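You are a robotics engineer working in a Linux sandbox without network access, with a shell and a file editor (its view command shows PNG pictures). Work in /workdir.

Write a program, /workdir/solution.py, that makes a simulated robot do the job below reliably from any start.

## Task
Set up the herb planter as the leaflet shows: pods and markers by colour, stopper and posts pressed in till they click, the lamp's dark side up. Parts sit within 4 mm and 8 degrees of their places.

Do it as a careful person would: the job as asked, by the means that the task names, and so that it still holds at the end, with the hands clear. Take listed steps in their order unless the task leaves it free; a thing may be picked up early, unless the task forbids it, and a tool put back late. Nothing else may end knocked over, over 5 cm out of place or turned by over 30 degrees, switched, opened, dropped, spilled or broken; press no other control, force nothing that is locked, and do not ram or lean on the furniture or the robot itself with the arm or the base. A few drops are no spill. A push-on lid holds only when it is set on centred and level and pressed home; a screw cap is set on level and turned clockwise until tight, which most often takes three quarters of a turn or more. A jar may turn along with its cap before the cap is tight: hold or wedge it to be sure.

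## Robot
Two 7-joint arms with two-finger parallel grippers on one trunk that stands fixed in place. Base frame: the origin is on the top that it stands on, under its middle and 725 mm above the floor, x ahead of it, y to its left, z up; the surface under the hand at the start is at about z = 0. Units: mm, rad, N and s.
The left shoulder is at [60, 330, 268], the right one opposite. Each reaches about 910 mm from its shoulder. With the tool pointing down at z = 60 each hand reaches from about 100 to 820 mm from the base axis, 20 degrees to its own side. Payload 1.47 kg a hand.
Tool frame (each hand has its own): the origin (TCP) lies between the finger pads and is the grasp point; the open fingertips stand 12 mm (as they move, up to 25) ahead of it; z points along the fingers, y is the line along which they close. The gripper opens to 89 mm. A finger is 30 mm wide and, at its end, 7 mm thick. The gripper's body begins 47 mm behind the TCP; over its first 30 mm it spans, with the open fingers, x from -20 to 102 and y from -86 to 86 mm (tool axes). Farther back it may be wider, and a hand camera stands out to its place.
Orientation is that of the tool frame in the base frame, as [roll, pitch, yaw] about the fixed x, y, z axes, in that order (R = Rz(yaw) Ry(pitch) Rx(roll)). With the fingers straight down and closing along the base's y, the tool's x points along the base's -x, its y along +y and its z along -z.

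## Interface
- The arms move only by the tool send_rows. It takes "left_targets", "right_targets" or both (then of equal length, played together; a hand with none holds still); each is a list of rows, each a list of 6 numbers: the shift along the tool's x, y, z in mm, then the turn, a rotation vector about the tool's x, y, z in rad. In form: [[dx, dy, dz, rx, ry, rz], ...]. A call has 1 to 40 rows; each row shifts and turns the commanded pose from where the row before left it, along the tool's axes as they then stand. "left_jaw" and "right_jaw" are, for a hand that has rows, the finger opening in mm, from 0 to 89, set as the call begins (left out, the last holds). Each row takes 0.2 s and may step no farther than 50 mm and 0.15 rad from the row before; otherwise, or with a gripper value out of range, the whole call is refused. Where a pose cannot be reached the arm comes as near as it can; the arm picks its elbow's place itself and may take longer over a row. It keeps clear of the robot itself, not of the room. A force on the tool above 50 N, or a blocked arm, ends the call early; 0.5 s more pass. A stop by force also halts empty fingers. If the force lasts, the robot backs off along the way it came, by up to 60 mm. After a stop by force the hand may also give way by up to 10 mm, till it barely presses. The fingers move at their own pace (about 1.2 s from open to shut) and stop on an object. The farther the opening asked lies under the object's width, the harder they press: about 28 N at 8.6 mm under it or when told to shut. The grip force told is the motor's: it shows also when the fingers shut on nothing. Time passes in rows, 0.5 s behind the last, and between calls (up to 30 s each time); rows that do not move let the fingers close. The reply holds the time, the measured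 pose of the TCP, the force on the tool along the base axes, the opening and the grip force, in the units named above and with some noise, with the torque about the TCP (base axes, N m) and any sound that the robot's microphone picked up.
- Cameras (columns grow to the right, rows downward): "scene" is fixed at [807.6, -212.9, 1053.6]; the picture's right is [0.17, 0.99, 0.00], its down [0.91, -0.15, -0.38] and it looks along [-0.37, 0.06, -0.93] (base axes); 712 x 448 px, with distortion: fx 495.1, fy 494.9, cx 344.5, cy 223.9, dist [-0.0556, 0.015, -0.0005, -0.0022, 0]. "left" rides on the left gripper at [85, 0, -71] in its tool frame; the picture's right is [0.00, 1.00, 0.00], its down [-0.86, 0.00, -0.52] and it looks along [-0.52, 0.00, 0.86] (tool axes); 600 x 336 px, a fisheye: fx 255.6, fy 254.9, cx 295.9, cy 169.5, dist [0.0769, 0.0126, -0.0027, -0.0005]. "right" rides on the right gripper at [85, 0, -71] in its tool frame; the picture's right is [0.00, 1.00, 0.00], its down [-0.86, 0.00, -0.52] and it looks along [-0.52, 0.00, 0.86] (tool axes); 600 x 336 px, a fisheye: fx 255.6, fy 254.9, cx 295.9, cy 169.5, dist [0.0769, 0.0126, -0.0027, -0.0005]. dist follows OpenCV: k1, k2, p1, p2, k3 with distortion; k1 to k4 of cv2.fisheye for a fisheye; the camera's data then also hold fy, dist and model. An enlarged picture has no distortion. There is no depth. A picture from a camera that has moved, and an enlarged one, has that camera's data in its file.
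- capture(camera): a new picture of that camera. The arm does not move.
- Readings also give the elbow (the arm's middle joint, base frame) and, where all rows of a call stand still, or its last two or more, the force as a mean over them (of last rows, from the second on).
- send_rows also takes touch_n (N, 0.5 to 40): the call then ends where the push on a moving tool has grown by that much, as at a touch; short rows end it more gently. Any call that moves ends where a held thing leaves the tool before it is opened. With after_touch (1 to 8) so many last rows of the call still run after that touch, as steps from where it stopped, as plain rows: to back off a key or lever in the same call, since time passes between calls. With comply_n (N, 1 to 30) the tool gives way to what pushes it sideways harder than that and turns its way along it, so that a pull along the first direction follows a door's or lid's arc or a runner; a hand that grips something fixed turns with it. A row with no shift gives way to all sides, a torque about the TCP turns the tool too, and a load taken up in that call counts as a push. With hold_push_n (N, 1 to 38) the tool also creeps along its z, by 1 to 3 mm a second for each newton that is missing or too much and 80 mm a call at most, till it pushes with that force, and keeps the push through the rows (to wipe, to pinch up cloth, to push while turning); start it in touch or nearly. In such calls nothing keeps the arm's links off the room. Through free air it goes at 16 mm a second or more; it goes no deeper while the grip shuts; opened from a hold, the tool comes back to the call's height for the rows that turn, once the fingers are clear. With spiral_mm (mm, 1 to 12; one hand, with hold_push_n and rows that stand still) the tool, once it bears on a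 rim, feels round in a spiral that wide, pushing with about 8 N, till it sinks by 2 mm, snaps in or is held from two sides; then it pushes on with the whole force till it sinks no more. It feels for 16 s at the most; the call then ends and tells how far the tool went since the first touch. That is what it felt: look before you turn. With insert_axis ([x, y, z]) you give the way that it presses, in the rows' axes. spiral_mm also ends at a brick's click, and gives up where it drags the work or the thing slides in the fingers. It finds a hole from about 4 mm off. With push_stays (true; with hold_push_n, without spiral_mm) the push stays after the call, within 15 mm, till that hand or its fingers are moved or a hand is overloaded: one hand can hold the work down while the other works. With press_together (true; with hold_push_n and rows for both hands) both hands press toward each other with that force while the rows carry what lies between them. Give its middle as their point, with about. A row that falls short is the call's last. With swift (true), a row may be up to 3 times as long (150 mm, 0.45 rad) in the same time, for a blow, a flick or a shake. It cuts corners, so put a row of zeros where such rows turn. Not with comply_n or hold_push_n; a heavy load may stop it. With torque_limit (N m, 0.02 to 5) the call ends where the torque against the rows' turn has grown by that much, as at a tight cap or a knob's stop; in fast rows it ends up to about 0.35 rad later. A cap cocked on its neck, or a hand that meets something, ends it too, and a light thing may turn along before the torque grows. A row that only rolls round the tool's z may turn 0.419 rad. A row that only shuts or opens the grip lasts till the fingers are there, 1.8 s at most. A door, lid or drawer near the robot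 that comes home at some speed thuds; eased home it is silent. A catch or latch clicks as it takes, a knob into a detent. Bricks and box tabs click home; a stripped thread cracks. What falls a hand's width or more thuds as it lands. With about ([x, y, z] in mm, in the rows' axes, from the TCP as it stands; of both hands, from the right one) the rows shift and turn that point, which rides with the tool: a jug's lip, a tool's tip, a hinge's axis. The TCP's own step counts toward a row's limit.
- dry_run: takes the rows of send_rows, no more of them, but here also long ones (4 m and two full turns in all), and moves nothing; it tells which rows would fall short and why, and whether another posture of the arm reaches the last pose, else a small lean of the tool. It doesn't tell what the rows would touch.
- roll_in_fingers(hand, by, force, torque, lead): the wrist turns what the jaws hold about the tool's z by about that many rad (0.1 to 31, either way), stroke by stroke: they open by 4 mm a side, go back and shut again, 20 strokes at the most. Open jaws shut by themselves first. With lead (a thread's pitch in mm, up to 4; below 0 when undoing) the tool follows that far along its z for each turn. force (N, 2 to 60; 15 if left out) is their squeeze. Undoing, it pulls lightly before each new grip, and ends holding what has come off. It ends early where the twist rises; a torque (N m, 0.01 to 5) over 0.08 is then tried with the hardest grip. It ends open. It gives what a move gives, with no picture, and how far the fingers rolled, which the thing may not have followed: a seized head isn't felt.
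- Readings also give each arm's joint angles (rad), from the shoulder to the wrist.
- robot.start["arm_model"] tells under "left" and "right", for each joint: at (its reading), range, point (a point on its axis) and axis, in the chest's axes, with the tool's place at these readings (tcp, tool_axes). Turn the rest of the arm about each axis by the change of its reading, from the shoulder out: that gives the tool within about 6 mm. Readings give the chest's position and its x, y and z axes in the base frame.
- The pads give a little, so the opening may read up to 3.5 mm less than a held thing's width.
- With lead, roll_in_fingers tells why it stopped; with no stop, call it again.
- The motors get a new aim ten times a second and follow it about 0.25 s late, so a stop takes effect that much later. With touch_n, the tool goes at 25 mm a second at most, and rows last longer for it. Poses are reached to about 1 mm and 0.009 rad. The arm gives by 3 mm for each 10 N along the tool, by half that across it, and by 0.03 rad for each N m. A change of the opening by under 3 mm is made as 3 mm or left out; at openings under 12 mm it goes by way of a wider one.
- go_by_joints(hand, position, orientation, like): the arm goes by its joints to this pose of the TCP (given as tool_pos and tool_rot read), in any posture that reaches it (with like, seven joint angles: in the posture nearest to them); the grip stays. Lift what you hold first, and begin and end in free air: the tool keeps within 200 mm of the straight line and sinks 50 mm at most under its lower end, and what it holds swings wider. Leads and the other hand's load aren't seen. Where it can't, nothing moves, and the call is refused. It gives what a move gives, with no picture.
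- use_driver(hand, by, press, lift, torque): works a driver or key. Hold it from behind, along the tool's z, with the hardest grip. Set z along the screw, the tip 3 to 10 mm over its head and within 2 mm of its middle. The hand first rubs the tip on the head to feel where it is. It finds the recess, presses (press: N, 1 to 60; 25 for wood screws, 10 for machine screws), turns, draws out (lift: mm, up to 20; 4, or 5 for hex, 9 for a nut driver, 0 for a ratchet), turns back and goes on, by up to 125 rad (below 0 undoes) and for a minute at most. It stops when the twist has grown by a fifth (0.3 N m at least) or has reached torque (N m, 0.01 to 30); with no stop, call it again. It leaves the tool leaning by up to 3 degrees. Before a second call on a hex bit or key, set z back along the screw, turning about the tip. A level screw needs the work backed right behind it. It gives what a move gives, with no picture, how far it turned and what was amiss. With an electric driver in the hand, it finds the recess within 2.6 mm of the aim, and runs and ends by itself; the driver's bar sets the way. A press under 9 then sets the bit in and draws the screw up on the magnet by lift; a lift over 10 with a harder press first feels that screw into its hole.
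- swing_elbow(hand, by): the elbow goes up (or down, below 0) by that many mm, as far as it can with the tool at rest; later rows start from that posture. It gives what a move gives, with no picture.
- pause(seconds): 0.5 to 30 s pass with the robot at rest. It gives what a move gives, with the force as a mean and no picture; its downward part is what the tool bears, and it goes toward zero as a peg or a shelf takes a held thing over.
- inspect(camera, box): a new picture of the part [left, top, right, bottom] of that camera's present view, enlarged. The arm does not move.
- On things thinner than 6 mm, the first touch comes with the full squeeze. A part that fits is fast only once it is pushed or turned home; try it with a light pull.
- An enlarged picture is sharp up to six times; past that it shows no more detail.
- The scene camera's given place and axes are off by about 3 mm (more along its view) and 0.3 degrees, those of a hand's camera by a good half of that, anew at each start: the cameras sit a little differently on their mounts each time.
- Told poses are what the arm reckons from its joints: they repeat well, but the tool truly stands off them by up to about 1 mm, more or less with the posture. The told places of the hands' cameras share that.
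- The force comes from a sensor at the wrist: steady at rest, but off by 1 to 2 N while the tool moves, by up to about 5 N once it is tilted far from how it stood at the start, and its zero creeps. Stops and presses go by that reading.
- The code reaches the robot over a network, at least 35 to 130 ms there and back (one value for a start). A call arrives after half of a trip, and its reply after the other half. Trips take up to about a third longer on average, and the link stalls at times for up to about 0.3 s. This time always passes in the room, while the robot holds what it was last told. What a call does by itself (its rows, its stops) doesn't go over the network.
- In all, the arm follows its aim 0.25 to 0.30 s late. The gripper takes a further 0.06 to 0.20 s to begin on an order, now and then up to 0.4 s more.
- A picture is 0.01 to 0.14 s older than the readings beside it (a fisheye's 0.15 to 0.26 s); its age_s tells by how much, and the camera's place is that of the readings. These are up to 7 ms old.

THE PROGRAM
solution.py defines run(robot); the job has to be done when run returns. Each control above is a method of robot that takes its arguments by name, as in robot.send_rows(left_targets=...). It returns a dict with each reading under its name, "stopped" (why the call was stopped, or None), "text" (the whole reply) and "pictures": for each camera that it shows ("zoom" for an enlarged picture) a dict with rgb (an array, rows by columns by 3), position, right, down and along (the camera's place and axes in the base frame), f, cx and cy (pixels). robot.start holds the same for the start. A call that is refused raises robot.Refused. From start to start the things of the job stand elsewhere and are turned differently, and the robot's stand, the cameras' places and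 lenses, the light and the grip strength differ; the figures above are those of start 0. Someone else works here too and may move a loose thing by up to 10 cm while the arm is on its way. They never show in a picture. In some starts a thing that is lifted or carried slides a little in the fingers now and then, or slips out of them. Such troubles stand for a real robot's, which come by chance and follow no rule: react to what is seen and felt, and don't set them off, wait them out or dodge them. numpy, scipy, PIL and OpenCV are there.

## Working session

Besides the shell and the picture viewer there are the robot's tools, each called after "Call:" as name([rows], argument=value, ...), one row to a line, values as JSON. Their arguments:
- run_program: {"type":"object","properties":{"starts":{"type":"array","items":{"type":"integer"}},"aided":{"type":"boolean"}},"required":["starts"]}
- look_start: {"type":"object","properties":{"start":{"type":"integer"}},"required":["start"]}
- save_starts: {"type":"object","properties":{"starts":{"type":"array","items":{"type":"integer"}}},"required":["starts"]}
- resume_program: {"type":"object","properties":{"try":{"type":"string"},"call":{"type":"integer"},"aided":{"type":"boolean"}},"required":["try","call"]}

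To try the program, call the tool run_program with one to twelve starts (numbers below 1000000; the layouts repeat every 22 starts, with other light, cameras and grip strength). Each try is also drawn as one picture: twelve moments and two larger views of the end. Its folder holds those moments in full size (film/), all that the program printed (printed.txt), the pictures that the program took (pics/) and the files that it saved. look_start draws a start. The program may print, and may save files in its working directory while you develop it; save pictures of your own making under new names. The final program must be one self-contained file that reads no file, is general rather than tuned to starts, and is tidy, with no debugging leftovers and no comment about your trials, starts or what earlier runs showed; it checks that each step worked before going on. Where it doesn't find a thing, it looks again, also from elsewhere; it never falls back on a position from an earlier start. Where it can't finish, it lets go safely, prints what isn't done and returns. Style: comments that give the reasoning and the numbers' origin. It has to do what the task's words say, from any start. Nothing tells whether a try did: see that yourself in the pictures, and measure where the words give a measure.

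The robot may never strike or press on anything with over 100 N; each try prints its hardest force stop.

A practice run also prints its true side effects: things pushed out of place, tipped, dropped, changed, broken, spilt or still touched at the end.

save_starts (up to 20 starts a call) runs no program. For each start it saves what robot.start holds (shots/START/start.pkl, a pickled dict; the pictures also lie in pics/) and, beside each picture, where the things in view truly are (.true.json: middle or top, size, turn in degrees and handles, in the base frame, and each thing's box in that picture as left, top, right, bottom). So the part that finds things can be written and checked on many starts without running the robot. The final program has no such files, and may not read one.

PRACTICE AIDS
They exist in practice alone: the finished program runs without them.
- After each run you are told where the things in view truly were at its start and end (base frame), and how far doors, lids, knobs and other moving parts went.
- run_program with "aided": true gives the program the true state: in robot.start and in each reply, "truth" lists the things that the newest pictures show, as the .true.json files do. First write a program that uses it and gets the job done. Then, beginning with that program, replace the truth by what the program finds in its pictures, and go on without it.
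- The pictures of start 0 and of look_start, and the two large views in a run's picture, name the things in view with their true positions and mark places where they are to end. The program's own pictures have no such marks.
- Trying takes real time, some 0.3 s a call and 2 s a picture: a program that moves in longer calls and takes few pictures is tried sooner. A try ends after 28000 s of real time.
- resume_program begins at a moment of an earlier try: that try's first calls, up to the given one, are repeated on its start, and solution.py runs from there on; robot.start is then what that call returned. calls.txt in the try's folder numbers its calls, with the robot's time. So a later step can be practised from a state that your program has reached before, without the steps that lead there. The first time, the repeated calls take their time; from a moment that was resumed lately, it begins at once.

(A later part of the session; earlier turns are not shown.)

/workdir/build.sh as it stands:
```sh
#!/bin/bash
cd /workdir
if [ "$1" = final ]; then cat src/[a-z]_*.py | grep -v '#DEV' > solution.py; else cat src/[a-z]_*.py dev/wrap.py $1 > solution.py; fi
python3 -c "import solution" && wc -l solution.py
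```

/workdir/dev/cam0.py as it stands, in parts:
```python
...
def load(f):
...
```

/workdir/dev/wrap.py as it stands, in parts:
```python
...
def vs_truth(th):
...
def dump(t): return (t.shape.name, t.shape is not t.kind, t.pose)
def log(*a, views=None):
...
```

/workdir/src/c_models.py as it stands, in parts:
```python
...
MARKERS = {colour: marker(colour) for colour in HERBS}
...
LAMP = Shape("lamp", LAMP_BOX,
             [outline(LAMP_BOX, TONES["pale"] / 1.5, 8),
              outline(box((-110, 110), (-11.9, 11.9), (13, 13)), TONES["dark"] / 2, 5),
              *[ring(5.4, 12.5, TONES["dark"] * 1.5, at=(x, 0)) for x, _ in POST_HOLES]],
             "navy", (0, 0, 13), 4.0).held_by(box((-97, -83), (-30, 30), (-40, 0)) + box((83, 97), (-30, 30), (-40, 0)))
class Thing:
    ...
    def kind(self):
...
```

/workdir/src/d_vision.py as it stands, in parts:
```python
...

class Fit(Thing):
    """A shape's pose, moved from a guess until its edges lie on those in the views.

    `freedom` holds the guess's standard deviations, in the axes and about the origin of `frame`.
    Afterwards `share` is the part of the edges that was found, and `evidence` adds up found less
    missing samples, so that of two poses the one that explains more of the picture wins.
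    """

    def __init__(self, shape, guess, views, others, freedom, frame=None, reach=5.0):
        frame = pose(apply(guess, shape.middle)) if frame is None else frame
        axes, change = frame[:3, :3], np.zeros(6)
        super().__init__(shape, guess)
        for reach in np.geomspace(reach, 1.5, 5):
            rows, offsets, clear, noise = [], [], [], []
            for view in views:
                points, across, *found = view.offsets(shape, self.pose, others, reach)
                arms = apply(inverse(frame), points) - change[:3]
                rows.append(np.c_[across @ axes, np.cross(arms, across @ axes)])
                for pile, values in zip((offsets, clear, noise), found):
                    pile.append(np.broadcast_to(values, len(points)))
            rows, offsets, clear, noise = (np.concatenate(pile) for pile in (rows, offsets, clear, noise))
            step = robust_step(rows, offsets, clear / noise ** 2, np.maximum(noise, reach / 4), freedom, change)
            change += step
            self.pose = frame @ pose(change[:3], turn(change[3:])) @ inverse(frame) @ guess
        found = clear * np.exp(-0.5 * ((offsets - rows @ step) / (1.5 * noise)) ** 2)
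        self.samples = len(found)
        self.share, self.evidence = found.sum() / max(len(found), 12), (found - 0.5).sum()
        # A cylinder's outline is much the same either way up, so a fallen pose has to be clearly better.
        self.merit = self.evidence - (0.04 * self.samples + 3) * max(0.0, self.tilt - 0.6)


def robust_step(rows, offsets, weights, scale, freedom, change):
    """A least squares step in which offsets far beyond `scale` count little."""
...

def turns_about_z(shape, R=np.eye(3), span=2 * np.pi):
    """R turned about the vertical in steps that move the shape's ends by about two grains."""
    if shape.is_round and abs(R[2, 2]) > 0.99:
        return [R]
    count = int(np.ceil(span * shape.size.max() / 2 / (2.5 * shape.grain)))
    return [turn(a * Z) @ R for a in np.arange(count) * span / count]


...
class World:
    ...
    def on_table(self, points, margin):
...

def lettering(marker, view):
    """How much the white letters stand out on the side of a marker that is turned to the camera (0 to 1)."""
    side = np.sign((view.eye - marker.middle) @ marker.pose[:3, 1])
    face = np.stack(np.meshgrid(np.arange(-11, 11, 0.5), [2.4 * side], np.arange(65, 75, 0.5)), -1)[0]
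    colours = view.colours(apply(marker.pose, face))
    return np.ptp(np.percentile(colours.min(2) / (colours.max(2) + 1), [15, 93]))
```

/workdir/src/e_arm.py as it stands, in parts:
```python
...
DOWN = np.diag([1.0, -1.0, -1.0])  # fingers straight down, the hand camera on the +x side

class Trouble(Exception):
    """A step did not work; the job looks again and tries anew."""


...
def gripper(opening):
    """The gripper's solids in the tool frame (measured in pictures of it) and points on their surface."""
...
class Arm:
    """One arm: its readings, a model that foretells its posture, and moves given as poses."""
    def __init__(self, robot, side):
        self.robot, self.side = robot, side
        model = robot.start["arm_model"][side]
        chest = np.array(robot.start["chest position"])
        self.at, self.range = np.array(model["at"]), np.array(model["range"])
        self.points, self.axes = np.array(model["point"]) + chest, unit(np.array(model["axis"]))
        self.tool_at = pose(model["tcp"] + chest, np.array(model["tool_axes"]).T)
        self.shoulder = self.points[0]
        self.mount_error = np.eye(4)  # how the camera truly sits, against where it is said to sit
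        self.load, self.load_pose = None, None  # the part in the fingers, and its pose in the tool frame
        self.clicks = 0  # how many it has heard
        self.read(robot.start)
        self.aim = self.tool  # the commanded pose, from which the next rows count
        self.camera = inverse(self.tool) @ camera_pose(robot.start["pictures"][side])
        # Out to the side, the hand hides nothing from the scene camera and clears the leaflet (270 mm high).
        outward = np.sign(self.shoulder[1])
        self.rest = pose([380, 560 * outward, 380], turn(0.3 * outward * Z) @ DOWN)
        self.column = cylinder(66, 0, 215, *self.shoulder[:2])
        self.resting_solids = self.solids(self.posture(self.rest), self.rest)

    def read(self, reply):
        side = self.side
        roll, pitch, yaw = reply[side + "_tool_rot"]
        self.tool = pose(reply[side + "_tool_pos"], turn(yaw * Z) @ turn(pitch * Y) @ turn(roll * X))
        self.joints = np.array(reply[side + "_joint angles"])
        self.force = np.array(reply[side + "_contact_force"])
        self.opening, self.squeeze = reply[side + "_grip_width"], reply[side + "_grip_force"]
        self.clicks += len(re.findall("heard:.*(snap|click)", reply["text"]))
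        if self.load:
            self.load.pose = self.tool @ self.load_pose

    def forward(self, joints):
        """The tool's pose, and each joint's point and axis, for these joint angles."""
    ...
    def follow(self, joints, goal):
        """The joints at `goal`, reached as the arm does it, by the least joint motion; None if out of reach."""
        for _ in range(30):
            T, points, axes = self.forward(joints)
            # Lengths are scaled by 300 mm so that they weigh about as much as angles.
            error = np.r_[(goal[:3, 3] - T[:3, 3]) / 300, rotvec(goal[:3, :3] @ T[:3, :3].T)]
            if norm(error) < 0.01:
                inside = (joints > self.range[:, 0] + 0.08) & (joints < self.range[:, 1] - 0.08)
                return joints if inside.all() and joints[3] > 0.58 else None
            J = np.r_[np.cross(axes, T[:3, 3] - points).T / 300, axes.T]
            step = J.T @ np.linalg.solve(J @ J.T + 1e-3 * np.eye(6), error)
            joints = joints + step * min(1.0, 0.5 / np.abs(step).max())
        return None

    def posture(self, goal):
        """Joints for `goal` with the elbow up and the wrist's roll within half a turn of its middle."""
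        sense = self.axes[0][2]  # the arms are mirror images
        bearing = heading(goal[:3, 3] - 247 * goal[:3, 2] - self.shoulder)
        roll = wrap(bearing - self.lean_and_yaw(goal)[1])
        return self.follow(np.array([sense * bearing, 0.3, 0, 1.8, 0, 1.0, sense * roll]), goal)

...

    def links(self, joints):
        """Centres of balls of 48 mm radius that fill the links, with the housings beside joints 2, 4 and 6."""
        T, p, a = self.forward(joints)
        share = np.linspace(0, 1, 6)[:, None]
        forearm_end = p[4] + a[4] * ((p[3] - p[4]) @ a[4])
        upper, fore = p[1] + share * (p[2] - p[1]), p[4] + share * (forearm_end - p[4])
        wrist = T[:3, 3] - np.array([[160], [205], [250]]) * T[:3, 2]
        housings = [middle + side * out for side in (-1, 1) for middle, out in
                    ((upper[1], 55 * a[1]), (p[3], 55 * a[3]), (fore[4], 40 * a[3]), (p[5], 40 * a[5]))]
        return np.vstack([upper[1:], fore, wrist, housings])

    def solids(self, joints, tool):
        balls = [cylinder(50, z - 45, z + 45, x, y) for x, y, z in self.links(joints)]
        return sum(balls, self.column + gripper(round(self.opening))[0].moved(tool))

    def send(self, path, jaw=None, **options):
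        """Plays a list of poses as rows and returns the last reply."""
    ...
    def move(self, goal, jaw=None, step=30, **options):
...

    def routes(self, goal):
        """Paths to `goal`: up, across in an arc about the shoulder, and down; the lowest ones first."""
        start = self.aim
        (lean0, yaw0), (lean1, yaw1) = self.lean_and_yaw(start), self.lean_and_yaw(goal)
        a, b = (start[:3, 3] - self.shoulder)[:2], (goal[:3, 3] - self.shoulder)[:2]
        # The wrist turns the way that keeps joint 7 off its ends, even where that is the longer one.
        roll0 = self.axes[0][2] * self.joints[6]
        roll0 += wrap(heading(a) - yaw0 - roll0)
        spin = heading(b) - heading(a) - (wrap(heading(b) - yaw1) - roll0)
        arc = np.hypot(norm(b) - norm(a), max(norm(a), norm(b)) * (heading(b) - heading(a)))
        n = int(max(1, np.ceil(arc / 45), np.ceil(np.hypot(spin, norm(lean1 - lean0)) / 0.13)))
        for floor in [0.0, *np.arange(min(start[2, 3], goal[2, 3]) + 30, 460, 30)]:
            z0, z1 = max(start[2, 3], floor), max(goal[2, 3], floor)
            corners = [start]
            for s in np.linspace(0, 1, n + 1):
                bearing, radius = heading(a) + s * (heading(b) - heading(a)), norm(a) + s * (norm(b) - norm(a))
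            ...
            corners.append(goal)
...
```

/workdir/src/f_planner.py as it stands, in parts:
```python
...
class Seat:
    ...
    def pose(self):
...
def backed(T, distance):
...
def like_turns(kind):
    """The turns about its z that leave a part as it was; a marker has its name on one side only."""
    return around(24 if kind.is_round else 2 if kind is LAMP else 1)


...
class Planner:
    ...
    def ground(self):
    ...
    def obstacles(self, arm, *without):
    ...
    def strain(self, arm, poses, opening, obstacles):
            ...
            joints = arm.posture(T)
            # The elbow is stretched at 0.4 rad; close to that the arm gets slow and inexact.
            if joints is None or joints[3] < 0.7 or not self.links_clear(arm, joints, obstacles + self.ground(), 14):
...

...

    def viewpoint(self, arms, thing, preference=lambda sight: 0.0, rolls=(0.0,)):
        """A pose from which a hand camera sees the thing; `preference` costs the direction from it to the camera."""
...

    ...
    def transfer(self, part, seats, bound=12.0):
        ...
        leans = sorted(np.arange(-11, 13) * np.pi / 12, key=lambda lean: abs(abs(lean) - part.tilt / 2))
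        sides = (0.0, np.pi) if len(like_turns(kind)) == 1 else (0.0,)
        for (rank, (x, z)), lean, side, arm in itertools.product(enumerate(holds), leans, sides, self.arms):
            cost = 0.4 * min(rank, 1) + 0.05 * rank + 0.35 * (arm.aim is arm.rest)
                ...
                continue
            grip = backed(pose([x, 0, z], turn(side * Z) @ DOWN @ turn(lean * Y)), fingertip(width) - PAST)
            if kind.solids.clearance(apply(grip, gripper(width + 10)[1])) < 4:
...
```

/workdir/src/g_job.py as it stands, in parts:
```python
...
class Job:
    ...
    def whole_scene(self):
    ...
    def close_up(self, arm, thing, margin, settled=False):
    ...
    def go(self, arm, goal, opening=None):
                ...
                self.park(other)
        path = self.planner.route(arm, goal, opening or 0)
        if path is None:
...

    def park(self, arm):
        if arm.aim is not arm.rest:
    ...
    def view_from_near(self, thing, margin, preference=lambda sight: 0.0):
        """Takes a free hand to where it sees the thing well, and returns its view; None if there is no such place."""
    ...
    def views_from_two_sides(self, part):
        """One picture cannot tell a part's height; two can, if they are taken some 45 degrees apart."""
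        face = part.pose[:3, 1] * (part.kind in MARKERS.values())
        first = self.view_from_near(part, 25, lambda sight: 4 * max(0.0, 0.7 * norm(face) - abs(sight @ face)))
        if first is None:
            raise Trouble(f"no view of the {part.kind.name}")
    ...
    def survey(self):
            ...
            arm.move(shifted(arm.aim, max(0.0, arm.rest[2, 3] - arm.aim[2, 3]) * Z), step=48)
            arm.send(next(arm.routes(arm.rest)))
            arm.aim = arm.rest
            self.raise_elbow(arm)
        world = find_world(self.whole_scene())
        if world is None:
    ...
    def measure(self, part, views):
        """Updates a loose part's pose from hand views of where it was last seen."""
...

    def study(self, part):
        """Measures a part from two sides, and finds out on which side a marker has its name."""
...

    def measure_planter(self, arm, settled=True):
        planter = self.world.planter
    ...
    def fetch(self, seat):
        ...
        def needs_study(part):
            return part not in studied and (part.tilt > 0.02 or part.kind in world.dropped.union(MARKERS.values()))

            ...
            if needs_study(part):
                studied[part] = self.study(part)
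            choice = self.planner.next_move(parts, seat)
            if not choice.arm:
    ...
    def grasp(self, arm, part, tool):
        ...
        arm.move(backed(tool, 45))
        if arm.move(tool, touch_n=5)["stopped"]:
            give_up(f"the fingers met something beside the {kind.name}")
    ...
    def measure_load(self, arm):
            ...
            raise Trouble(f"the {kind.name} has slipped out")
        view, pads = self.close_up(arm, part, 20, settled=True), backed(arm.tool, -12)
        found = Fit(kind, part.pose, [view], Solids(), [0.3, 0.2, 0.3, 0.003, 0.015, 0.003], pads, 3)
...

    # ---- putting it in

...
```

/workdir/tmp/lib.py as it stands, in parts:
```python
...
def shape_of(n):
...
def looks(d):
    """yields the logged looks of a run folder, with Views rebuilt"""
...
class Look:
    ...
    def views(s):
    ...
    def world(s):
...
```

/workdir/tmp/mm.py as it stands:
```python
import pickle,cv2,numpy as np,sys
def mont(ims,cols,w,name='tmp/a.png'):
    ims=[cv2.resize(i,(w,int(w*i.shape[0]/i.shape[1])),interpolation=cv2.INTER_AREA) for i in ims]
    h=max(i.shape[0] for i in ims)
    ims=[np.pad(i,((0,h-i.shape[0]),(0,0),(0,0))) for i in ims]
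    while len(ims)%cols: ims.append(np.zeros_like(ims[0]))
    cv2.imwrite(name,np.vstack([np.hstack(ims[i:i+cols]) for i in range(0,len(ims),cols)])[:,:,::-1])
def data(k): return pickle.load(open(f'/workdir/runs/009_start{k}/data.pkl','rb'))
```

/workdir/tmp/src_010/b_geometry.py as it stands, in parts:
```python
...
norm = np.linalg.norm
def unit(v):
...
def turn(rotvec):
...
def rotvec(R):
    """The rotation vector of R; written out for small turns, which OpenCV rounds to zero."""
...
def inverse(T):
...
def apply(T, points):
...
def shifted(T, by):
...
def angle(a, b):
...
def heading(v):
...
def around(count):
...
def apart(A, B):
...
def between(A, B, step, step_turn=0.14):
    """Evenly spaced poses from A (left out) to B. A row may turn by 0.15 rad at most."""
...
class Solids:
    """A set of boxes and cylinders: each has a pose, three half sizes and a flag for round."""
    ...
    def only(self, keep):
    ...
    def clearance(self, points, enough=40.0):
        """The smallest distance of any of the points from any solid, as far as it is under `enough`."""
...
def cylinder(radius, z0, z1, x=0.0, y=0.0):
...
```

Call:
run_program(starts=[7], aided=true)

```text
start 7: the program ran to its end; ended at 44 s after 23 calls; force stops 0; side effects: none; picture: runs/012_start7/film.png
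truly, at the start (base frame, mm): herb planter middle [533.0, -32.0, 42.0], turned 90.0 degrees; seed basket middle [572.0, -349.0, 34.0], turned -68.0 degrees; green seed pod middle [452.0, -262.0, 36.0], turned 46.0 degrees; seedling dome middle [650.0, -18.0, 31.0], turned -129.0 degrees; green herb marker middle [396.0, 267.0, 52.0], turned 90.0 degrees; seed basket middle [427.0, -435.0, 22.0], turned 111.0 degrees; purple seed pod middle [461.0, 168.0, 36.0], turned 90.0 degrees; seedling dome middle [539.0, 166.0, 31.0], turned -17.0 degrees; purple herb marker middle [520.0, 268.0, 52.0], turned 90.0 degrees; seed basket middle [389.0, -268.0, 34.0], turned 90.0 degrees; red seed pod middle [583.0, -218.0, 36.0], turned -62.0 degrees; seedling dome middle [662.0, 68.0, 28.0], turned -162.0 degrees; red herb marker middle [458.0, 267.0, 52.0], turned 90.0 degrees; grow lamp middle [413.0, -33.0, 59.0], turned 90.0 degrees; filler stopper middle [426.0, 217.0, 22.0], turned 90.0 degrees; lamp post middle [384.0, -213.0, 79.0], turned 90.0 degrees
truly, at the end (base frame, mm): herb planter middle [533.0, -32.0, 42.0], turned 90.0 degrees; seed basket middle [572.0, -349.0, 34.0], turned -68.0 degrees; green seed pod middle [452.0, -262.0, 36.0], turned 46.0 degrees; seedling dome middle [650.0, -18.0, 31.0], turned -129.0 degrees; green herb marker middle [396.0, 267.0, 52.0], turned 90.0 degrees; seed basket middle [427.0, -435.0, 22.0], turned 111.0 degrees; purple seed pod middle [461.0, 168.0, 36.0], turned 90.0 degrees; seedling dome middle [539.0, 166.0, 31.0], turned -17.0 degrees; purple herb marker middle [520.0, 268.0, 52.0], turned 90.0 degrees; seed basket middle [389.0, -268.0, 34.0], turned 90.0 degrees; red seed pod middle [583.0, -218.0, 36.0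], turned -62.0 degrees; seedling dome middle [662.0, 68.0, 28.0], turned -162.0 degrees; red herb marker middle [458.0, 267.0, 52.0], turned 90.0 degrees; grow lamp middle [413.0, -33.0, 59.0], turned 90.0 degrees; filler stopper middle [426.0, 217.0, 22.0], turned 90.0 degrees; lamp post middle [384.0, -213.0, 79.0], turned 90.0 degrees
```

```bash
cd /workdir && cut -c1-230 runs/012_start7/log.txt
```

```text
1 3s gj [ 1.09 -0.47 -0.43 2.2 -0.19 1.38 -2.4 ] -> [-0.62 -0.27 -0. 1.89 -0. 1.53 -0.32] err [ 0.03 0. -0.03 -0. -0. 0. 0. ] dt 3.10 [ 0.1 -0.6 -0.2] None []
2 6s gj [ 1.51 -0.31 -0.94 2.09 -0.26 1.25 -2.46] -> [-0.62 -0.27 -0. 1.88 -0. 1.53 -0.32] err [ 0.03 -0. -0.03 0. -0. 0. 0.01] dt 3.30 [-0.9 0.4 -0.2] None []
3 10s rows pred err [ 0.03 -0. -0.05 -0.01 0.02 0. -0.01]
4 12s gj [ 0.34 0.58 0.51 0.99 -0.44 1.84 2.39] -> [ 0.66 0.52 -0.04 1.02 -0.17 1.78 2.25] err [ 0. 0.01 -0. -0.01 -0. 0.01 -0. ] dt 1.50 [-0.39 -0.39 0.5 ] None []
5 12s next [-0.19 -0.39 -0.6 ]
6 19s rows pred err [-0. 0. 0. -0. 0. 0.01 -0.01]
7 20s gj [ 0.51 -0.41 -0.4 2.34 0.1 0.66 -1.97] -> [ 0.02 -0.38 0.04 2.33 0.4 0.7 -2.18] err [-0. 0. 0. 0. -0. -0. 0.] dt 1.40 [ 0.11 0.15 -0.3 ] None []
8 21s next [-0.29 0.05 0.1 ]
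9 25s rows pred err [ 0.03 0. -0.03 -0. 0.02 0. -0.01]
10 26s gj [0.33 0.35 0.31 1.53 0.19 0.76 0.65] -> [0.51 0.33 0.09 1.54 0.3 0.77 0.59] err [-0.05 0.01 0.06 -0.01 -0.03 0. 0.01] dt 1.00 [0.28 0.41 0.1 ] None []
11 27s next [-0.22 0.51 0.1 ]
12 30s rows pred err [-0.01 -0. 0. 0. -0. -0.01 0. ]
13 31s gj [0.33 0.28 0.05 1.39 0.24 1.95 1.01] -> [0.34 0.28 0.04 1.39 0.25 1.95 1.01] err [-0.01 0. 0.02 -0. -0. 0. 0.01] dt 0.90 [ 0.29 -0.34 -0.2 ] None []
14 31s next [ 0.09 -0.04 -0.7 ]
15 34s rows pred err [-0. 0.01 0.01 -0. 0. -0. -0. ]
16 34s gj [ 0.35 -0.16 0.07 2.09 0.18 0.76 0.93] -> [ 0.4 -0.16 0.03 2.09 0.17 0.76 0.93] err [-0.05 0. 0.04 -0. 0.01 0. -0. ] dt 0.90 [-0.22 -0.34 0. ] None []
17 35s next [0.48 0.26 0.4 ]
18 38s rows pred err [-0.01 0. 0.02 -0. -0.01 -0. 0.01]
19 39s gj [ 0.3 0.44 0.11 1.14 0.09 1.73 -0.34] -> [ 0.36 0.44 0.03 1.14 0.13 1.74 -0.36] err [-0.03 0. 0.04 -0. -0.02 -0. 0.01] dt 0.90 [ 0.37 0.14 -0.3 ] None []
20 40s next [ 0.17 0.24 -0.8 ]
21 42s rows pred err [ 0.03 -0. -0.04 0.01 0.01 -0.01 -0.01]
22 43s gj [ 0.19 0.41 -0.11 1.24 -0.24 2.11 -0.69] -> [ 0.15 0.41 -0.04 1.23 -0.25 2.12 -0.67] err [-0. -0. 0.01 0.01 -0.01 -0. -0. ] dt 0.90 [-0.35 -0.44 0.1 ] None []
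23 44s next [-0.35 -0.04 -0.2 ]
23 44s END real 25.79 cpu 0.21
```

```bash
cd /workdir && cat > solution.py <<'EOF'
import pickle
def run(robot):
    pickle.dump({k:v for k,v in robot.start.items() if k!='pictures'},open('s.pkl','wb'))
    robot.capture(camera='right'); robot.capture(camera='left'); robot.capture(camera='scene')
EOF
```

```text
(no output)
```

Call:
resume_program(try="011_start7", call=438, aided=true)

```text
start 7: the program ran to its end; ended at 700 s after 3 calls; force stops 0; side effects: none; picture: runs/013_start7/film.png
truly, at the start (base frame, mm): herb planter middle [533.0, -32.0, 42.0], turned 90.0 degrees; seed basket middle [572.0, -349.0, 34.0], turned -68.0 degrees; green seed pod middle [452.0, -262.0, 36.0], turned 46.0 degrees; seedling dome middle [650.0, -18.0, 31.0], turned -129.0 degrees; green herb marker middle [396.0, 267.0, 52.0], turned 90.0 degrees; seed basket middle [427.0, -435.0, 22.0], turned 111.0 degrees; purple seed pod middle [461.0, 168.0, 36.0], turned 90.0 degrees; seedling dome middle [539.0, 166.0, 31.0], turned -17.0 degrees; purple herb marker middle [520.0, 268.0, 52.0], turned 90.0 degrees; seed basket middle [389.0, -268.0, 34.0], turned 90.0 degrees; red seed pod middle [583.0, -218.0, 36.0], turned -62.0 degrees; seedling dome middle [662.0, 68.0, 28.0], turned -162.0 degrees; red herb marker middle [458.0, 267.0, 52.0], turned 90.0 degrees; grow lamp middle [413.0, -33.0, 59.0], turned 90.0 degrees; filler stopper middle [426.0, 217.0, 22.0], turned 90.0 degrees; lamp post middle [384.0, -213.0, 79.0], turned 90.0 degrees
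truly, at the end (base frame, mm): herb planter middle [533.0, -32.0, 42.0], turned 90.0 degrees; seed basket middle [546.0, -101.0, 62.0], turned -21.0 degrees; green seed pod middle [546.0, -101.0, 68.0], turned 63.0 degrees; seedling dome middle [546.0, -102.0, 91.0], turned -107.0 degrees; green herb marker middle [502.0, -71.0, 83.0], turned -88.0 degrees; seed basket middle [546.0, -31.0, 62.0], turned 144.0 degrees; purple seed pod middle [546.0, -31.0, 68.0], turned 102.0 degrees; seedling dome middle [545.0, -32.0, 91.0], turned -1.0 degrees; purple herb marker middle [520.0, 268.0, 52.0], turned 90.0 degrees; seed basket middle [545.0, 39.0, 62.0], turned 63.0 degrees; red seed pod middle [545.0, 40.0, 68.0], turned -119.0 degrees; seedling dome middle [546.0, 40.0, 91.0], turned 150.0 degrees; red herb marker middle [458.0, 267.0, 52.0], turned 90.0 degrees; grow lamp middle [413.0, -33.0, 59.0], turned 90.0 degrees; filler stopper middle [426.0, 217.0, 22.0], turned 90.0 degrees; lamp post middle [384.0, -213.0, 79.0], turned 90.0 degrees
```

```bash
cd /workdir && ./build.sh; d=$(ls -d runs/013*); ls $d/pics | tail -6; cat > tmp/u3.py <<EOF
exec(open('/workdir/tmp/lib.py').read())
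class R: start=pickle.load(open('shots/7/start.pkl','rb'))
s=pickle.load(open('$d/s.pkl','rb')); a=Arm(R,'right'); a.read(s); print(a.joints,a.tool[:3,3],s['right_elbow']); L=a.links(a.joints); print(L[np.argsort(L[:,0])[:3]])
print('rest',a.links(a.posture(a.rest))[:,0].min())
m=[]
for i in range(22):
    R.start=pickle.load(open(f'shots/{i}/start.pkl','rb')); m.append(min(int(a.links(a.joints)[:,0].min()) for a in (Arm(R,'left'),Arm(R,'right'))))
print(m)
fs=sorted(glob.glob('$d/pics/*.png'))[-3:]
mont([cv2.imread(f)[:,:,::-1] for f in fs],3,420,'tmp/o.png')
EOF
python3 tmp/u3.py
```

```text
1796 solution.py
486_right.json
486_right.png
487_left.json
487_left.png
488_scene.json
488_scene.png
[ 0.27 -1.   -0.    2.5  -0.01  1.64  0.34] [ 248.2 -280.7  323.9] [-151.0, -388.0, 470.2]
[[-178.17 -395.84  425.74]
 [-165.4  -335.35  470.09]
 [-155.86 -389.91  547.31]]
rest -3.6439382262748836
[-22, -11, -19, -17, 0, 1, -42, -1, -4, -38, -4, -13, -1, -65, -7, -38, 0, -10, -73, -8, 0, 0]
```

View /workdir/tmp/o.png

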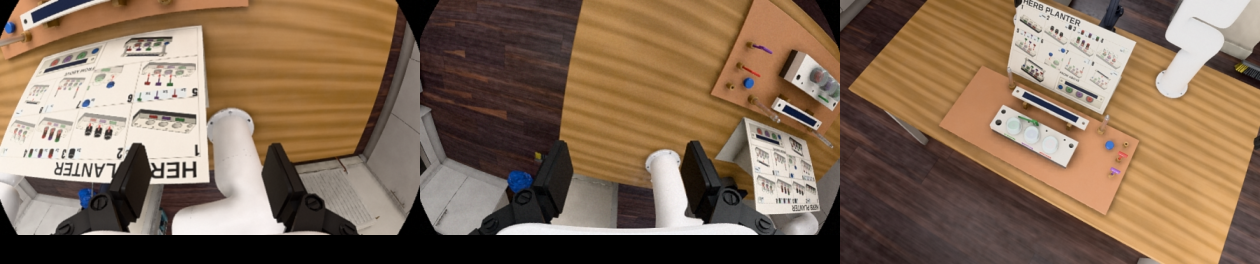

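```bash
cd /workdir && awk '$1>=222 && $1<=272' runs/011_start20/log.txt | grep -v 'planter\|elbow\|>>' | cut -c1-150; cat > tmp/st.py <<'EOF'
import sys,re,glob,collections
D=collections.defaultdict(list)
for f in sorted(glob.glob(f'runs/{sys.argv[1]}*/log.txt')):
    k=None
    for l in open(f):
        w=l.split()
        if w[2]=='=====': k=w[-1]
        elif w[2]=='down': D[k,'down'].append(f'{float(w[4])-float(w[3]):.0f}')
        elif w[2]=='spiral': D[k,'down'][-1]+='s'
        elif w[2]=='press': D[k,'down'][-1]+='p'
        elif w[2] in('check','last','load','measure','planter'): D[k,w[2]].append(float(w[3][1:5]))
for k in dict.fromkeys(k for k,_ in D):
    print(k,' '.join(D[k,'down']),'|',' '.join(f'{t} {min(D[k,t]):.2f}/{sorted(D[k,t])[len(D[k,t])//2]:.2f}' for t in('measure','last','load','planter','check') if D[k,t]))
EOF
python3 tmp/st.py 011
```

```text
224 282s measure dome s0.72/284 moved [-1.34 0.41 -0.64] T[-0.2 0.3 -0.5] tilt 0/0
224 282s plan left 0.18 [607.83 162.31 48.29] [ 0. -0. -1.] 70 direct
227 288s measure dome s0.74/424 moved [ 0.06 0.01 -0. ] T[-0.1 0.3 -0.5] tilt 0/0
230 293s TROUBLE the fingers met something beside the dome
241 297s again dome e3 tilt 30/16; post [397. 159. 79.] t0.0
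241 297s plan left 0.61 [624.44 96.07 48.3 ] [ 0. 0. -1.] 70 direct
244 306s measure dome s0.79/141 moved [-1.94 1.14 -0. ] T[ 0.5 0.2 -0.5] tilt 0/0
251 313s last s0.77/142 [-0.2 -0.01 -0.17]
252 314s grip 50.70 27.40 [0.2 0. 0.7]
256 319s load s0.50/132 T[ 0.2 -0.1 -0.1] tilt 0/0 | slid s0.47/133 [ 7.26 0. -5.77] 0.15
262 325s down 0.00 11.66 True [ 0.2 -0.3 1.1] T[-0.6 -0.3 0.4] tilt 0/1
264 332s TRUTH MOVED purple seed pod [518.0, -53.0, 68.0] -> [515.0, -52.0, 68.0] 0
264 332s spiral -0.64 [0.3 0.1 1.2] [-1.81 -2.53 -0.64]
271 338s check s0.62/98 [ 0.46 0.03 -2.58] 0.04 T[-0.3 0.9 1.8] tilt 0/13
271 338s ===== domeTraceback (most recent call last):
  File "/workdir/tmp/st.py", line 11, in <module>
    elif w[2] in('check','last','load','measure','planter'): D[k,w[2]].append(float(w[3][1:5]))
                                                                              ~~~~~^^^^^^^^^^^
ValueError: could not convert string to float: 'aske'
```

```bash
cd /workdir && sed -i "s/elif w\[2\] in('check','last','load','measure','planter'): D\[k,w\[2\]\].append(float(w\[3\]\[1:5\]))/elif w[2] in('check','last','load','measure','planter'): D[k,w[2]].append(float(re.search(r' s(\\\\d\\\\.\\\\d+)',l)[1]))/" tmp/st.py && python3 tmp/st.py 011;  python3 tmp/show.py 4 300 011_20:256:50:x 011_20:271:50:x 011_20:271:50 011_20:227:60; python3 - <<'EOF'
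exec(open('/workdir/tmp/lib.py').read())
L=looks('runs/011_start20')
for l in L:
    if 255<l.n<330: print(l.n,l.tag,[(t['name'][-4:],t['centre'],t['tilt']) for t in l.truth if norm(np.subtract(t['centre'][:2],[517,-53]))<8 and 'dome' in t['name']],end=';')
print([t for t in L[0].truth if 'dome' in t['name']][:1])
EOF
sed -n '229,230p' runs/011_start20/calls.log | cut -c1-200
```

```text
basket -0 13s 0 -0 10s 0 0 -0 -0 11ss 0 0 -0 0 0 0 -0 -0 0 -1 -0 -0 0 13s -0 -0 -0 0 | measure 0.58/0.75 last 0.02/0.74 load 0.59/0.67 planter 0.86/0.94 check 0.30/0.89
pod -1 1 -1 1 -1 -1 25s -0 -0 26s 0 25s 25s -1 -1 | measure 0.76/0.82 last 0.74/0.80 load 0.61/0.66 planter 0.87/0.94 check 0.83/0.88
dome -0 -0 -1 -0 12s -1 -0 -1 -0 -0 -1 -0 -0 -1 12s | measure 0.60/0.70 last 0.61/0.67 load 0.44/0.50 planter 0.85/0.96 check 0.37/0.47
marker -0 0 4ss 10ss 7s 5s 7s 5ss -0 -0 6s 11ss | measure 0.32/0.73 last 0.43/0.60 load 0.60/0.67 planter 0.89/0.98 check 0.05/0.46
stopper 4spp | measure 0.73/0.73 last 0.54/0.54 load 0.45/0.62 planter 0.95/0.96 check 0.74/0.74
post 1pp 1pp | measure 0.63/0.69 last 0.61/0.63 load 0.78/0.83 planter 0.96/0.98 check 0.87/0.89
lamp 0 | measure 0.98/0.98 last 0.99/0.99 load 0.93/0.93 planter 0.58/0.83 check 0.90/0.90
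256 load [('dome', [518.0, -53.0, 136.0], 0)];257 planter [('dome', [518.0, -53.0, 136.0], 0)];267 planter [('dome', [515.0, -52.0, 90.0], 2)];271 check [('dome', [517.0, -54.0, 89.0], 13)];274 measure [('dome', [517.0, -54.0, 89.0], 13)];280 measure [('dome', [517.0, -54.0, 89.0], 13)];287 last [('dome', [517.0, -54.0, 89.0], 13)];292 load [('dome', [517.0, -54.0, 89.0], 13)];293 planter [('dome', [517.0, -54.0, 89.0], 13)];300 planter [('dome', [517.0, -54.0, 89.0], 13)];304 check [('dome', [517.0, -54.0, 89.0], 13)];307 measure [('dome', [517.0, -54.0, 89.0], 13)];313 measure [('dome', [517.0, -54.0, 89.0], 13)];320 last [('dome', [517.0, -54.0, 89.0], 13)];325 load [('dome', [517.0, -54.0, 89.0], 13)];328 load [('dome', [517.0, -54.0, 89.0], 13)];329 planter [('dome', [517.0, -54.0, 89.0], 13)];[{'name': 'seedling dome', 'centre': [608.0, 162.0, 31.0], 'size': [52.0, 52.0, 37.0], 'yaw': -17.0, 'tilt': 0, 'foot_top_z': [12.0, 49.0]}]
229 291.8 send_rows {'touch_n': 5, 'left_targets': 2} stopped in row 2 (left hand): the force on the tool changed by as much as was asked; the commanded pose now lies on the row's line, as far along a
230 292.9 send_rows {'left_targets': 3} 
```

View /workdir/tmp/o.png

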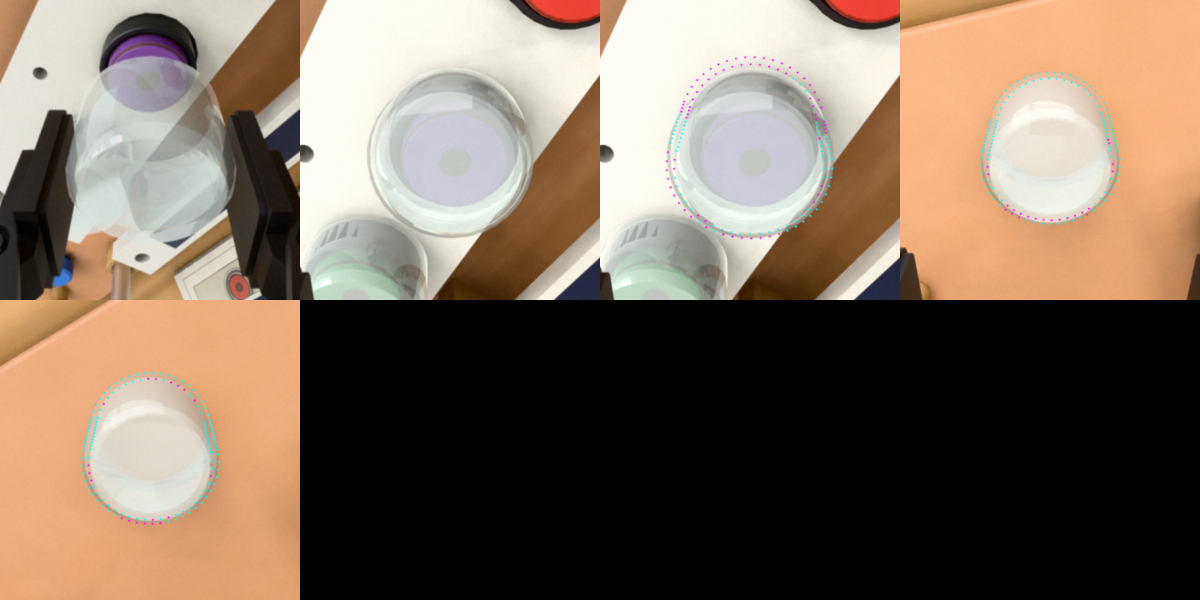

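```bash
cd /workdir && cat > tmp/ed.py <<'EOF'
F={k:'src/'+v+'.py' for k,v in dict(a='a_head',b='b_geometry',c='c_models',d='d_vision',e='e_arm',f='f_planner',g='g_job').items()}
def sub(f,a,b):
    f=F.get(f,f); s=open(f).read(); assert s.count(a)==1,(f,s.count(a),a); open(f,'w').write(s.replace(a,b))
def cut(f,a,b,new=''):
    """replace from marker a up to (not including) marker b (None: end of file)"""
    f=F.get(f,f); s=open(f).read(); assert s.count(a)==1,(f,s.count(a),a); i=s.index(a); j=len(s) if b is None else s.index(b,i+1); open(f,'w').write(s[:i]+new+s[j:])
EOF
python3 - <<'EOF'
exec(open('tmp/ed.py').read())
# ---- arm
sub('e','''

class Trouble''','''
Step = namedtuple("Step", "tool joints")


class Trouble''')
cut('e','        self.resting_solids =','    def read','''        # The robot will not let its arms come closer to each other than about 40 mm.
        self.resting_solids = self.solids(self.posture(self.rest), self.rest, radius=85)

''')
cut('e','            if norm(error) < 0.01:','            J = np.r_','''            if norm(error) < 0.01:
                return joints if self.in_range(joints, 0.04) and joints[3] > 0.5 else None
''')
cut('e','    def posture(self','    def links(self','''    def in_range(self, joints, margin):
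        return ((joints > self.range[:, 0] + margin) & (joints < self.range[:, 1] - margin)).all()

    def posture(self, goal):
        """The joints for `goal` with the elbow straight above the line from shoulder to wrist; None if there are none."""
        wrist = goal[:3, 3] - WRIST * goal[:3, 2] - self.shoulder
        # In the arm's upright plane, as complex numbers: height + i * radius.
        target, (upper, fore) = complex(wrist[2], norm(wrist[:2])), self.limbs
        bend = (abs(target) ** 2 - abs(upper) ** 2 - abs(fore) ** 2) / (2 * abs(upper * fore))
        if abs(bend) > 0.96:  # nearly stretched, the arm gets slow and inexact
            return None
        elbow = np.arccos(bend) + np.angle(upper / fore)
        joints = np.array([self.axes[0][2] * heading(wrist), np.angle(target / (upper + fore * np.exp(1j * elbow))),
                           0, elbow, 0, 0, 0])
        T, _, axes = self.forward(joints)
        hinge, joints[5] = unit(np.cross(T[:3, 2], goal[:3, 2])), angle(T[:3, 2], goal[:3, 2])
        if hinge @ axes[5] < -0.2 and joints[5] < 1.3:  # rather bend the wrist back than twist the forearm right round
            hinge, joints[5] = -hinge, -joints[5]
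        joints[4] = np.arctan2(np.cross(axes[5], hinge) @ axes[4], axes[5] @ hinge)
        T, _, axes = self.forward(joints)
        joints[6] = np.arctan2(np.cross(T[:3, 0], goal[:3, 0]) @ axes[6], T[:3, 0] @ goal[:3, 0])
        return joints if self.in_range(joints, 0.2) else None

''')
sub('e','''        self.shoulder = self.points[0]
''','''        self.shoulder = self.points[0]
        self.limbs = [complex(z, x) for x, _, z in np.diff(self.forward(np.zeros(7))[1][[0, 3, 4]], axis=0)]
''')
sub('e','Step = namedtuple','WRIST = 247.0  # the last three axes meet so far behind the TCP\nStep = namedtuple')
sub('e','''    def solids(self, joints, tool):
        balls = [cylinder(50, z - 45, z + 45, x, y) for''','''    def solids(self, joints, tool, radius=50):
        balls = [cylinder(radius, z - 0.9 * radius, z + 0.9 * radius, x, y) for''')
cut('e','    def routes(self',None,'''    def shaft(self, T, joints):
        """Steps straight up from pose T, as far as the arm gets or there can be need."""
        steps = []
        while joints is not None and not (steps and T[2, 3] > 470):
            steps.append(Step(T, joints))
            T = shifted(T, 35 * Z)
            joints = self.follow(joints, T)
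        return steps

    def across(self, first, last):
        """Steps of about a row's length from one step to another, in which all joints turn evenly."""
        coarse = [self.forward(joints)[0] for joints in np.linspace(first.joints, last.joints, 5)]
        length = max(max(apart(A, B) / 44, norm(rotvec(A[:3, :3].T @ B[:3, :3])) / 0.13)
                     for A, B in zip(coarse, coarse[1:]))
        inner = np.linspace(first.joints, last.joints, int(4 * length) + 2)[1:-1]
        return [Step(self.forward(joints)[0], joints) for joints in inner] + [last]

    def keeps_posture(self, joints, steps):
        """Whether rows along the steps, in which the arm picks its own joint angles, stay close to theirs."""
        for step in steps:
            joints = self.follow(joints, step.tool)
            if joints is None or np.abs(joints - step.joints).max() > (0.6 if self.load else 0.1):
                return False
        return True

    def go_by_joints(self, step):
        R = step.tool[:3, :3]
        angles = [np.arctan2(R[2, 1], R[2, 2]), np.arctan2(-R[2, 0], norm(R[:2, 0])), heading(R[:, 0])]
        reply = self.robot.go_by_joints(hand=self.side, position=step.tool[:3, 3].tolist(),
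                                        orientation=[float(a) for a in angles], like=step.joints.tolist())
        self.read(reply)
        self.aim = self.tool if reply["stopped"] else step.tool
        return reply

    def travel(self, rise, across, descent, jaw=None):
        """Goes up, across and down. Rows are gentler on a load, but going by the joints sets the posture right."""
        def expect_free(reply):
            if reply["stopped"]:
                raise Trouble(f"the {self.side} hand was stopped on its way")

        rows = rise[1:] + across + descent[1:]
        if not self.keeps_posture(rise[-1].joints, across + descent):
            expect_free(self.send([step.tool for step in rise], jaw))
            # Over a dozen steps the joints' way is straight enough for the robot to take it as it is.
            for step in across[::-12][::-1]:
                expect_free(self.go_by_joints(step))
            rows = descent[1:]
        if rows:
            expect_free(self.send([step.tool for step in rows], jaw))
        goal = descent[-1].tool
        if apart(self.tool, goal) > 3:  # after a stop the robot's aim can differ from the one kept here
            self.aim = self.tool
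            expect_free(self.move(goal))
        self.aim = goal


''')
# ---- planner
sub('f','''    """The turns about its z that leave a part as it was; a marker has its name on one side only."""
    return around(24 if kind.is_round else 2 if kind is LAMP else 1)''','''    """The turns about its z that leave a part as it was; a marker has its name on both sides."""
    return around(24 if kind.is_round else 2)''')
sub('f','- 247 *','- WRIST *')
cut('f','            # The elbow is stretched at','    def viewpoint','''            if joints is None or not self.links_clear(arm, joints, obstacles + self.ground(), 14):
                return np.inf
        return 1.5 * (1 - room / 15) ** 2

    def links_clear(self, arm, joints, solids, margin):
        links = arm.links(joints)
        # No camera watches the room behind the robot, so there the elbow stays near the shoulder.
        if joints[1] < -0.65 + 0.008 * margin and not self.world.on_table(links[4:6], margin - 30).all():
            return False
        solids = solids.only(norm(solids.poses[:, :2, 3] - arm.shoulder[:2], axis=1) > 1)  # not its own column
        return solids.clearance(links, 70) > 48 + margin

    def route(self, arm, goal, opening):
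        """The lowest way up, across and down to `goal`. Across, it keeps 20 mm from all things; else 1 mm will do."""
        points = gripper(round(max(opening, arm.opening)))[1]
        if arm.load:
            points = np.vstack([points, apply(arm.load_pose, arm.load.kind.points)])
        solids = self.obstacles(arm) + self.ground()

        def free_part(steps, margin):
            for count, (A, B) in enumerate(zip(steps, steps[1:]), 1):
                swept = np.vstack([apply(T, points) for T in between(A.tool, B.tool, 20)])
                if solids.clearance(swept, 21) < margin or not self.links_clear(arm, B.joints, solids, margin / 4):
                    return steps[:count]
            return steps

        def free_shaft(T, joints):
            """Rising out of a holder, a part is at first within that holder's solid."""
            room = solids.clearance(apply(T, points))
            return free_part(arm.shaft(T, joints), min(1.0, room - 1) if room > -2 else -40)

        up, down = free_shaft(arm.aim, arm.joints), free_shaft(goal, arm.posture(goal))
        for floor in sorted(step.tool[2, 3] for step in up + down)[1:] if down else ():
            rise, descent = ([step for step in shaft if step.tool[2, 3] <= floor] or shaft[:1] for shaft in (up, down))
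            across = arm.across(rise[-1], descent[-1])
            if len(free_part(rise[-1:] + across, 20)) > len(across):
                return rise, across, descent[::-1]
        return None

''')
sub('f','''        sides = (0.0, np.pi) if len(like_turns(kind)) == 1 else (0.0,)
        for (rank, (x, z)), lean, side, arm in itertools.product(enumerate(holds), leans, sides, self.arms):''','''        for (rank, (x, z)), lean, arm in itertools.product(enumerate(holds), leans, self.arms):''')
sub('f','turn(side * Z) @ DOWN','DOWN')
# ---- vision
cut('d','def lettering',None)
sub('d','''rows.append(np.c_[across @ axes, np.cross(arms, across @ axes)])''','''rows.append(np.c_[across @ axes, np.cross(arms, across @ axes), np.ones(len(points))])''')
sub('d','''            step = robust_step(rows, offsets, clear / noise ** 2, np.maximum(noise, reach / 4), freedom, change)
            change += step
''','''            # Blur and light swell an outline a little; a seventh unknown keeps that from passing for nearness.
            step = robust_step(rows, offsets, clear / noise ** 2, np.maximum(noise, reach / 4),
                               [*freedom, 0.2], np.r_[change, 0])
            change += step[:6]
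''')
sub('d','''

class Fit(Thing):''','''
    def agreement(self, shape, T, known):
        """The share of the edges found at pose T; those that only tell of the `known` direction do not count."""
        _, across, offsets, clear, _ = self.offsets(shape, T, Solids(), 2.0)
        weights = 1.0 * (np.abs(across @ known) < 0.9)
        return weights @ (clear * np.exp(-0.5 * (offsets / 0.9) ** 2)) / (weights.sum() + 0.5)


class Fit(Thing):''')
sub('d','''def turns_about_z''','''def find_in_fingers(kind, T, pads, view):
    """The pose of a part that was last at T. Its weight can draw it down along the pads or turn it about them."""
    closing = pads[:3, 1]
    down = unit(closing * closing[2] - Z)

    def slid(way, by):
        return shifted(pads @ pose(R=turn(by * Y)) @ inverse(pads) @ T, way * down)

    def worth(change):
        """One picture leaves much open, so a change has to show the more clearly the larger it is."""
        way, by = change
        doubt = 0.1 * (way > 0) + 0.004 * way + 0.1 * (abs(by) > 0.02) + 0.5 * abs(by)
        return view.agreement(kind, slid(way, by), closing) - doubt

    turns = np.arange(-20, 21) * 0.015
    guess = slid(*max(itertools.product(np.arange(0, 21, 1.5), turns[::1 if kind.size[2] > 60 else 2]), key=worth))
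    return Fit(kind, guess, [view], Solids(), [0.3, 0.2, 0.4, 0.003, 0.01, 0.003], pads, 2)


def turns_about_z''')
# ---- job
cut('g','        path = self.planner.route','    def park','''        route = self.planner.route(arm, goal, opening or 0)
        if route is None:
            log('noroute', arm.side, arm.joints, arm.aim[:3, 3], goal[:3, 3], goal[:3, 2], arm.posture(goal)); pickle.dump((arm.side, arm.aim, goal, opening), open(f'noroute{SPY.n}.pkl', 'wb')); log('nr', views=[self.whole_scene()])  #DEV
            raise Trouble(f"no free path for the {arm.side} hand")
        arm.travel(*route, opening)

''')
cut('g','        face = part.pose[:3, 1] *','        if first is None','''        first = self.view_from_near(part, 25)
''')
cut('g','            arm.send(next(arm.routes','        world = find_world','''            here, rest = Step(arm.aim, arm.joints), Step(arm.rest, arm.posture(arm.rest))
            arm.travel([here], arm.across(here, rest), [rest])
''')
cut('g','    def study(self','    def measure_planter')
sub('g','part.kind in world.dropped.union(MARKERS.values()))','part.kind in world.dropped)')
sub('g','''                studied[part] = self.study(part)
''','''                studied[part] = self.views_from_two_sides(part)
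                self.measure(part, studied[part])
''')
sub('g','touch_n=5)["stopped"]','touch_n=7)["stopped"]')
cut('g','        view, pads = self.close_up','    # ---- putting it in','''        view = self.close_up(arm, part, 20, settled=True)
        found = find_in_fingers(kind, part.pose, backed(arm.tool, -12), view)
        change = norm(apply(found.pose, kind.points) - apply(part.pose, kind.points), axis=1).max()
        log('load', found, 'change', change, 'was', vs_truth(part), 'now', vs_truth(found), views=[view])  #DEV
        part.pose, arm.load_pose = found.pose, inverse(arm.tool) @ found.pose
        return change > 4

''')
EOF
./build.sh; cat > tmp/u4.py <<'EOF'
exec(open('/workdir/tmp/lib.py').read())
import collections
R=collections.defaultdict(list); cnt=collections.Counter()
for d in ['runs/010_start10']+sorted(glob.glob('runs/011*')):
    for l in looks(d):
        if l.tag!='load': continue
        k=l.fits[0].kind; nm=k.name.split()[-1]; _,tool,lp,_,_=[a for a in l.L['arms'] if a[2] is not None][0]; T=tool@lp
        c=[norm(apply(T,k.middle)-t['centre']) for t in l.truth if shape_of(t['name']) is k]
        if c and 3<min(c)<40: 
            if min(c)<5: f=find_in_fingers(k,T,backed(tool,-12),l.views()[0]); print('real',nm,min(c),f.middle-apply(T,k.middle),f.tilt)
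            continue
        if '010' in d or cnt[nm]>=3: continue
        cnt[nm]+=1; v=l.views()[0]; pads=backed(tool,-12); out=[]; t0=time.time()
        for way,by in((0,0),(3.7,0),(8,0),(0,.1),(4,-.12)):
            G=pads@pose(R=turn(-by*Y))@inverse(pads)@shifted(T,way*Z)
            f=find_in_fingers(k,G,pads,v); e=(f.pose-T)[:3,3]@tool[:3,:3]; out.append(f'({e[0]:.1f} {e[2]:.1f} {angle(f.pose[:3,2],T[:3,2]):.2f})')
        print(nm,f'{v.agreement(k,T,pads[:3,1]):.2f}',*out,round((time.time()-t0)/5,1))
EOF
python3 tmp/u4.py
```

```text
1837 solution.py
basket 0.68 (0.3 0.2 0.01) (0.1 0.5 0.01) (0.1 0.6 0.01) (0.7 0.2 0.02) (0.7 0.5 0.02) 0.4
basket 0.78 (0.3 0.0 0.01) (0.5 -0.6 0.01) (0.5 -0.5 0.02) (0.9 -0.4 0.03) (2.9 -2.1 0.11) 0.3
basket 0.83 (-0.2 -0.5 0.01) (-0.1 -0.6 0.00) (-0.1 -0.5 0.00) (-0.0 -1.2 0.04) (0.2 0.7 0.12) 0.2
pod 0.68 (-0.2 0.0 0.00) (0.0 -0.3 0.00) (-0.0 -0.2 0.00) (-3.7 -0.1 0.09) (4.3 0.3 0.11) 0.2
pod 0.63 (-0.4 -0.2 0.00) (-0.1 -0.5 0.00) (-0.2 -0.4 0.00) (-3.8 -0.2 0.09) (4.2 0.2 0.11) 0.2
pod 0.67 (-0.3 -0.1 0.00) (-0.1 -0.4 0.00) (-0.1 -0.3 0.00) (-3.8 -0.1 0.09) (4.2 0.2 0.11) 0.2
dome 0.51 (0.2 0.2 0.00) (-0.1 0.7 0.00) (-0.1 0.8 0.00) (-1.6 0.7 0.09) (2.4 -1.0 0.12) 0.2
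dome 0.48 (-0.1 -0.1 0.00) (0.1 -0.5 0.00) (0.0 -0.4 0.00) (-2.0 0.4 0.09) (2.6 -3.9 0.12) 0.4
dome 0.52 (-0.1 0.0 0.00) (0.1 -0.3 0.00) (0.1 4.3 0.00) (-1.9 0.4 0.09) (2.2 -1.2 0.12) 0.4
marker 0.71 (-0.3 -0.0 0.00) (-0.0 -0.7 0.00) (-0.1 -0.5 0.00) (-0.5 0.1 0.01) (1.9 -4.1 0.03) 0.5
marker 0.62 (-0.9 0.1 0.01) (-1.2 0.7 0.02) (-1.3 0.9 0.02) (-0.8 0.0 0.01) (-1.1 0.5 0.02) 0.6
marker 0.72 (-0.4 -0.0 0.00) (1.3 -3.7 0.02) (-0.2 -0.5 0.00) (-0.6 0.0 0.01) (1.8 -4.1 0.03) 0.6
stopper 0.60 (0.1 0.1 0.00) (-0.1 0.7 0.00) (-0.2 0.8 0.00) (-2.3 1.6 0.10) (2.3 -1.4 0.12) 0.2
real stopper 3.4502105914092804 [0.02 0.01 0.  ] 0.007111140346214419
post 0.88 (-0.2 -0.2 0.00) (-0.1 -0.6 0.00) (-0.1 -0.5 0.00) (-0.1 -0.2 0.00) (2.7 0.3 0.03) 0.5
post 0.66 (1.9 0.1 0.02) (1.7 0.5 0.02) (1.9 -0.1 0.02) (1.9 0.1 0.02) (1.8 0.4 0.02) 0.4
lamp 0.00 (-0.0 -0.0 0.00) (0.0 -3.3 0.00) (0.0 -7.4 0.00) (-0.7 -0.0 0.08) (0.5 -4.0 0.10) 0.2
real pod 3.370763098042879 [-0.19  0.2   0.08] 0.003815858744341373
real pod 3.0806984664773527 [-0.02  0.   -0.06] 0.004414756769297108
real marker 4.016492830999253 [ 0.06  0.04 -2.99] 0.003074601131248339
```

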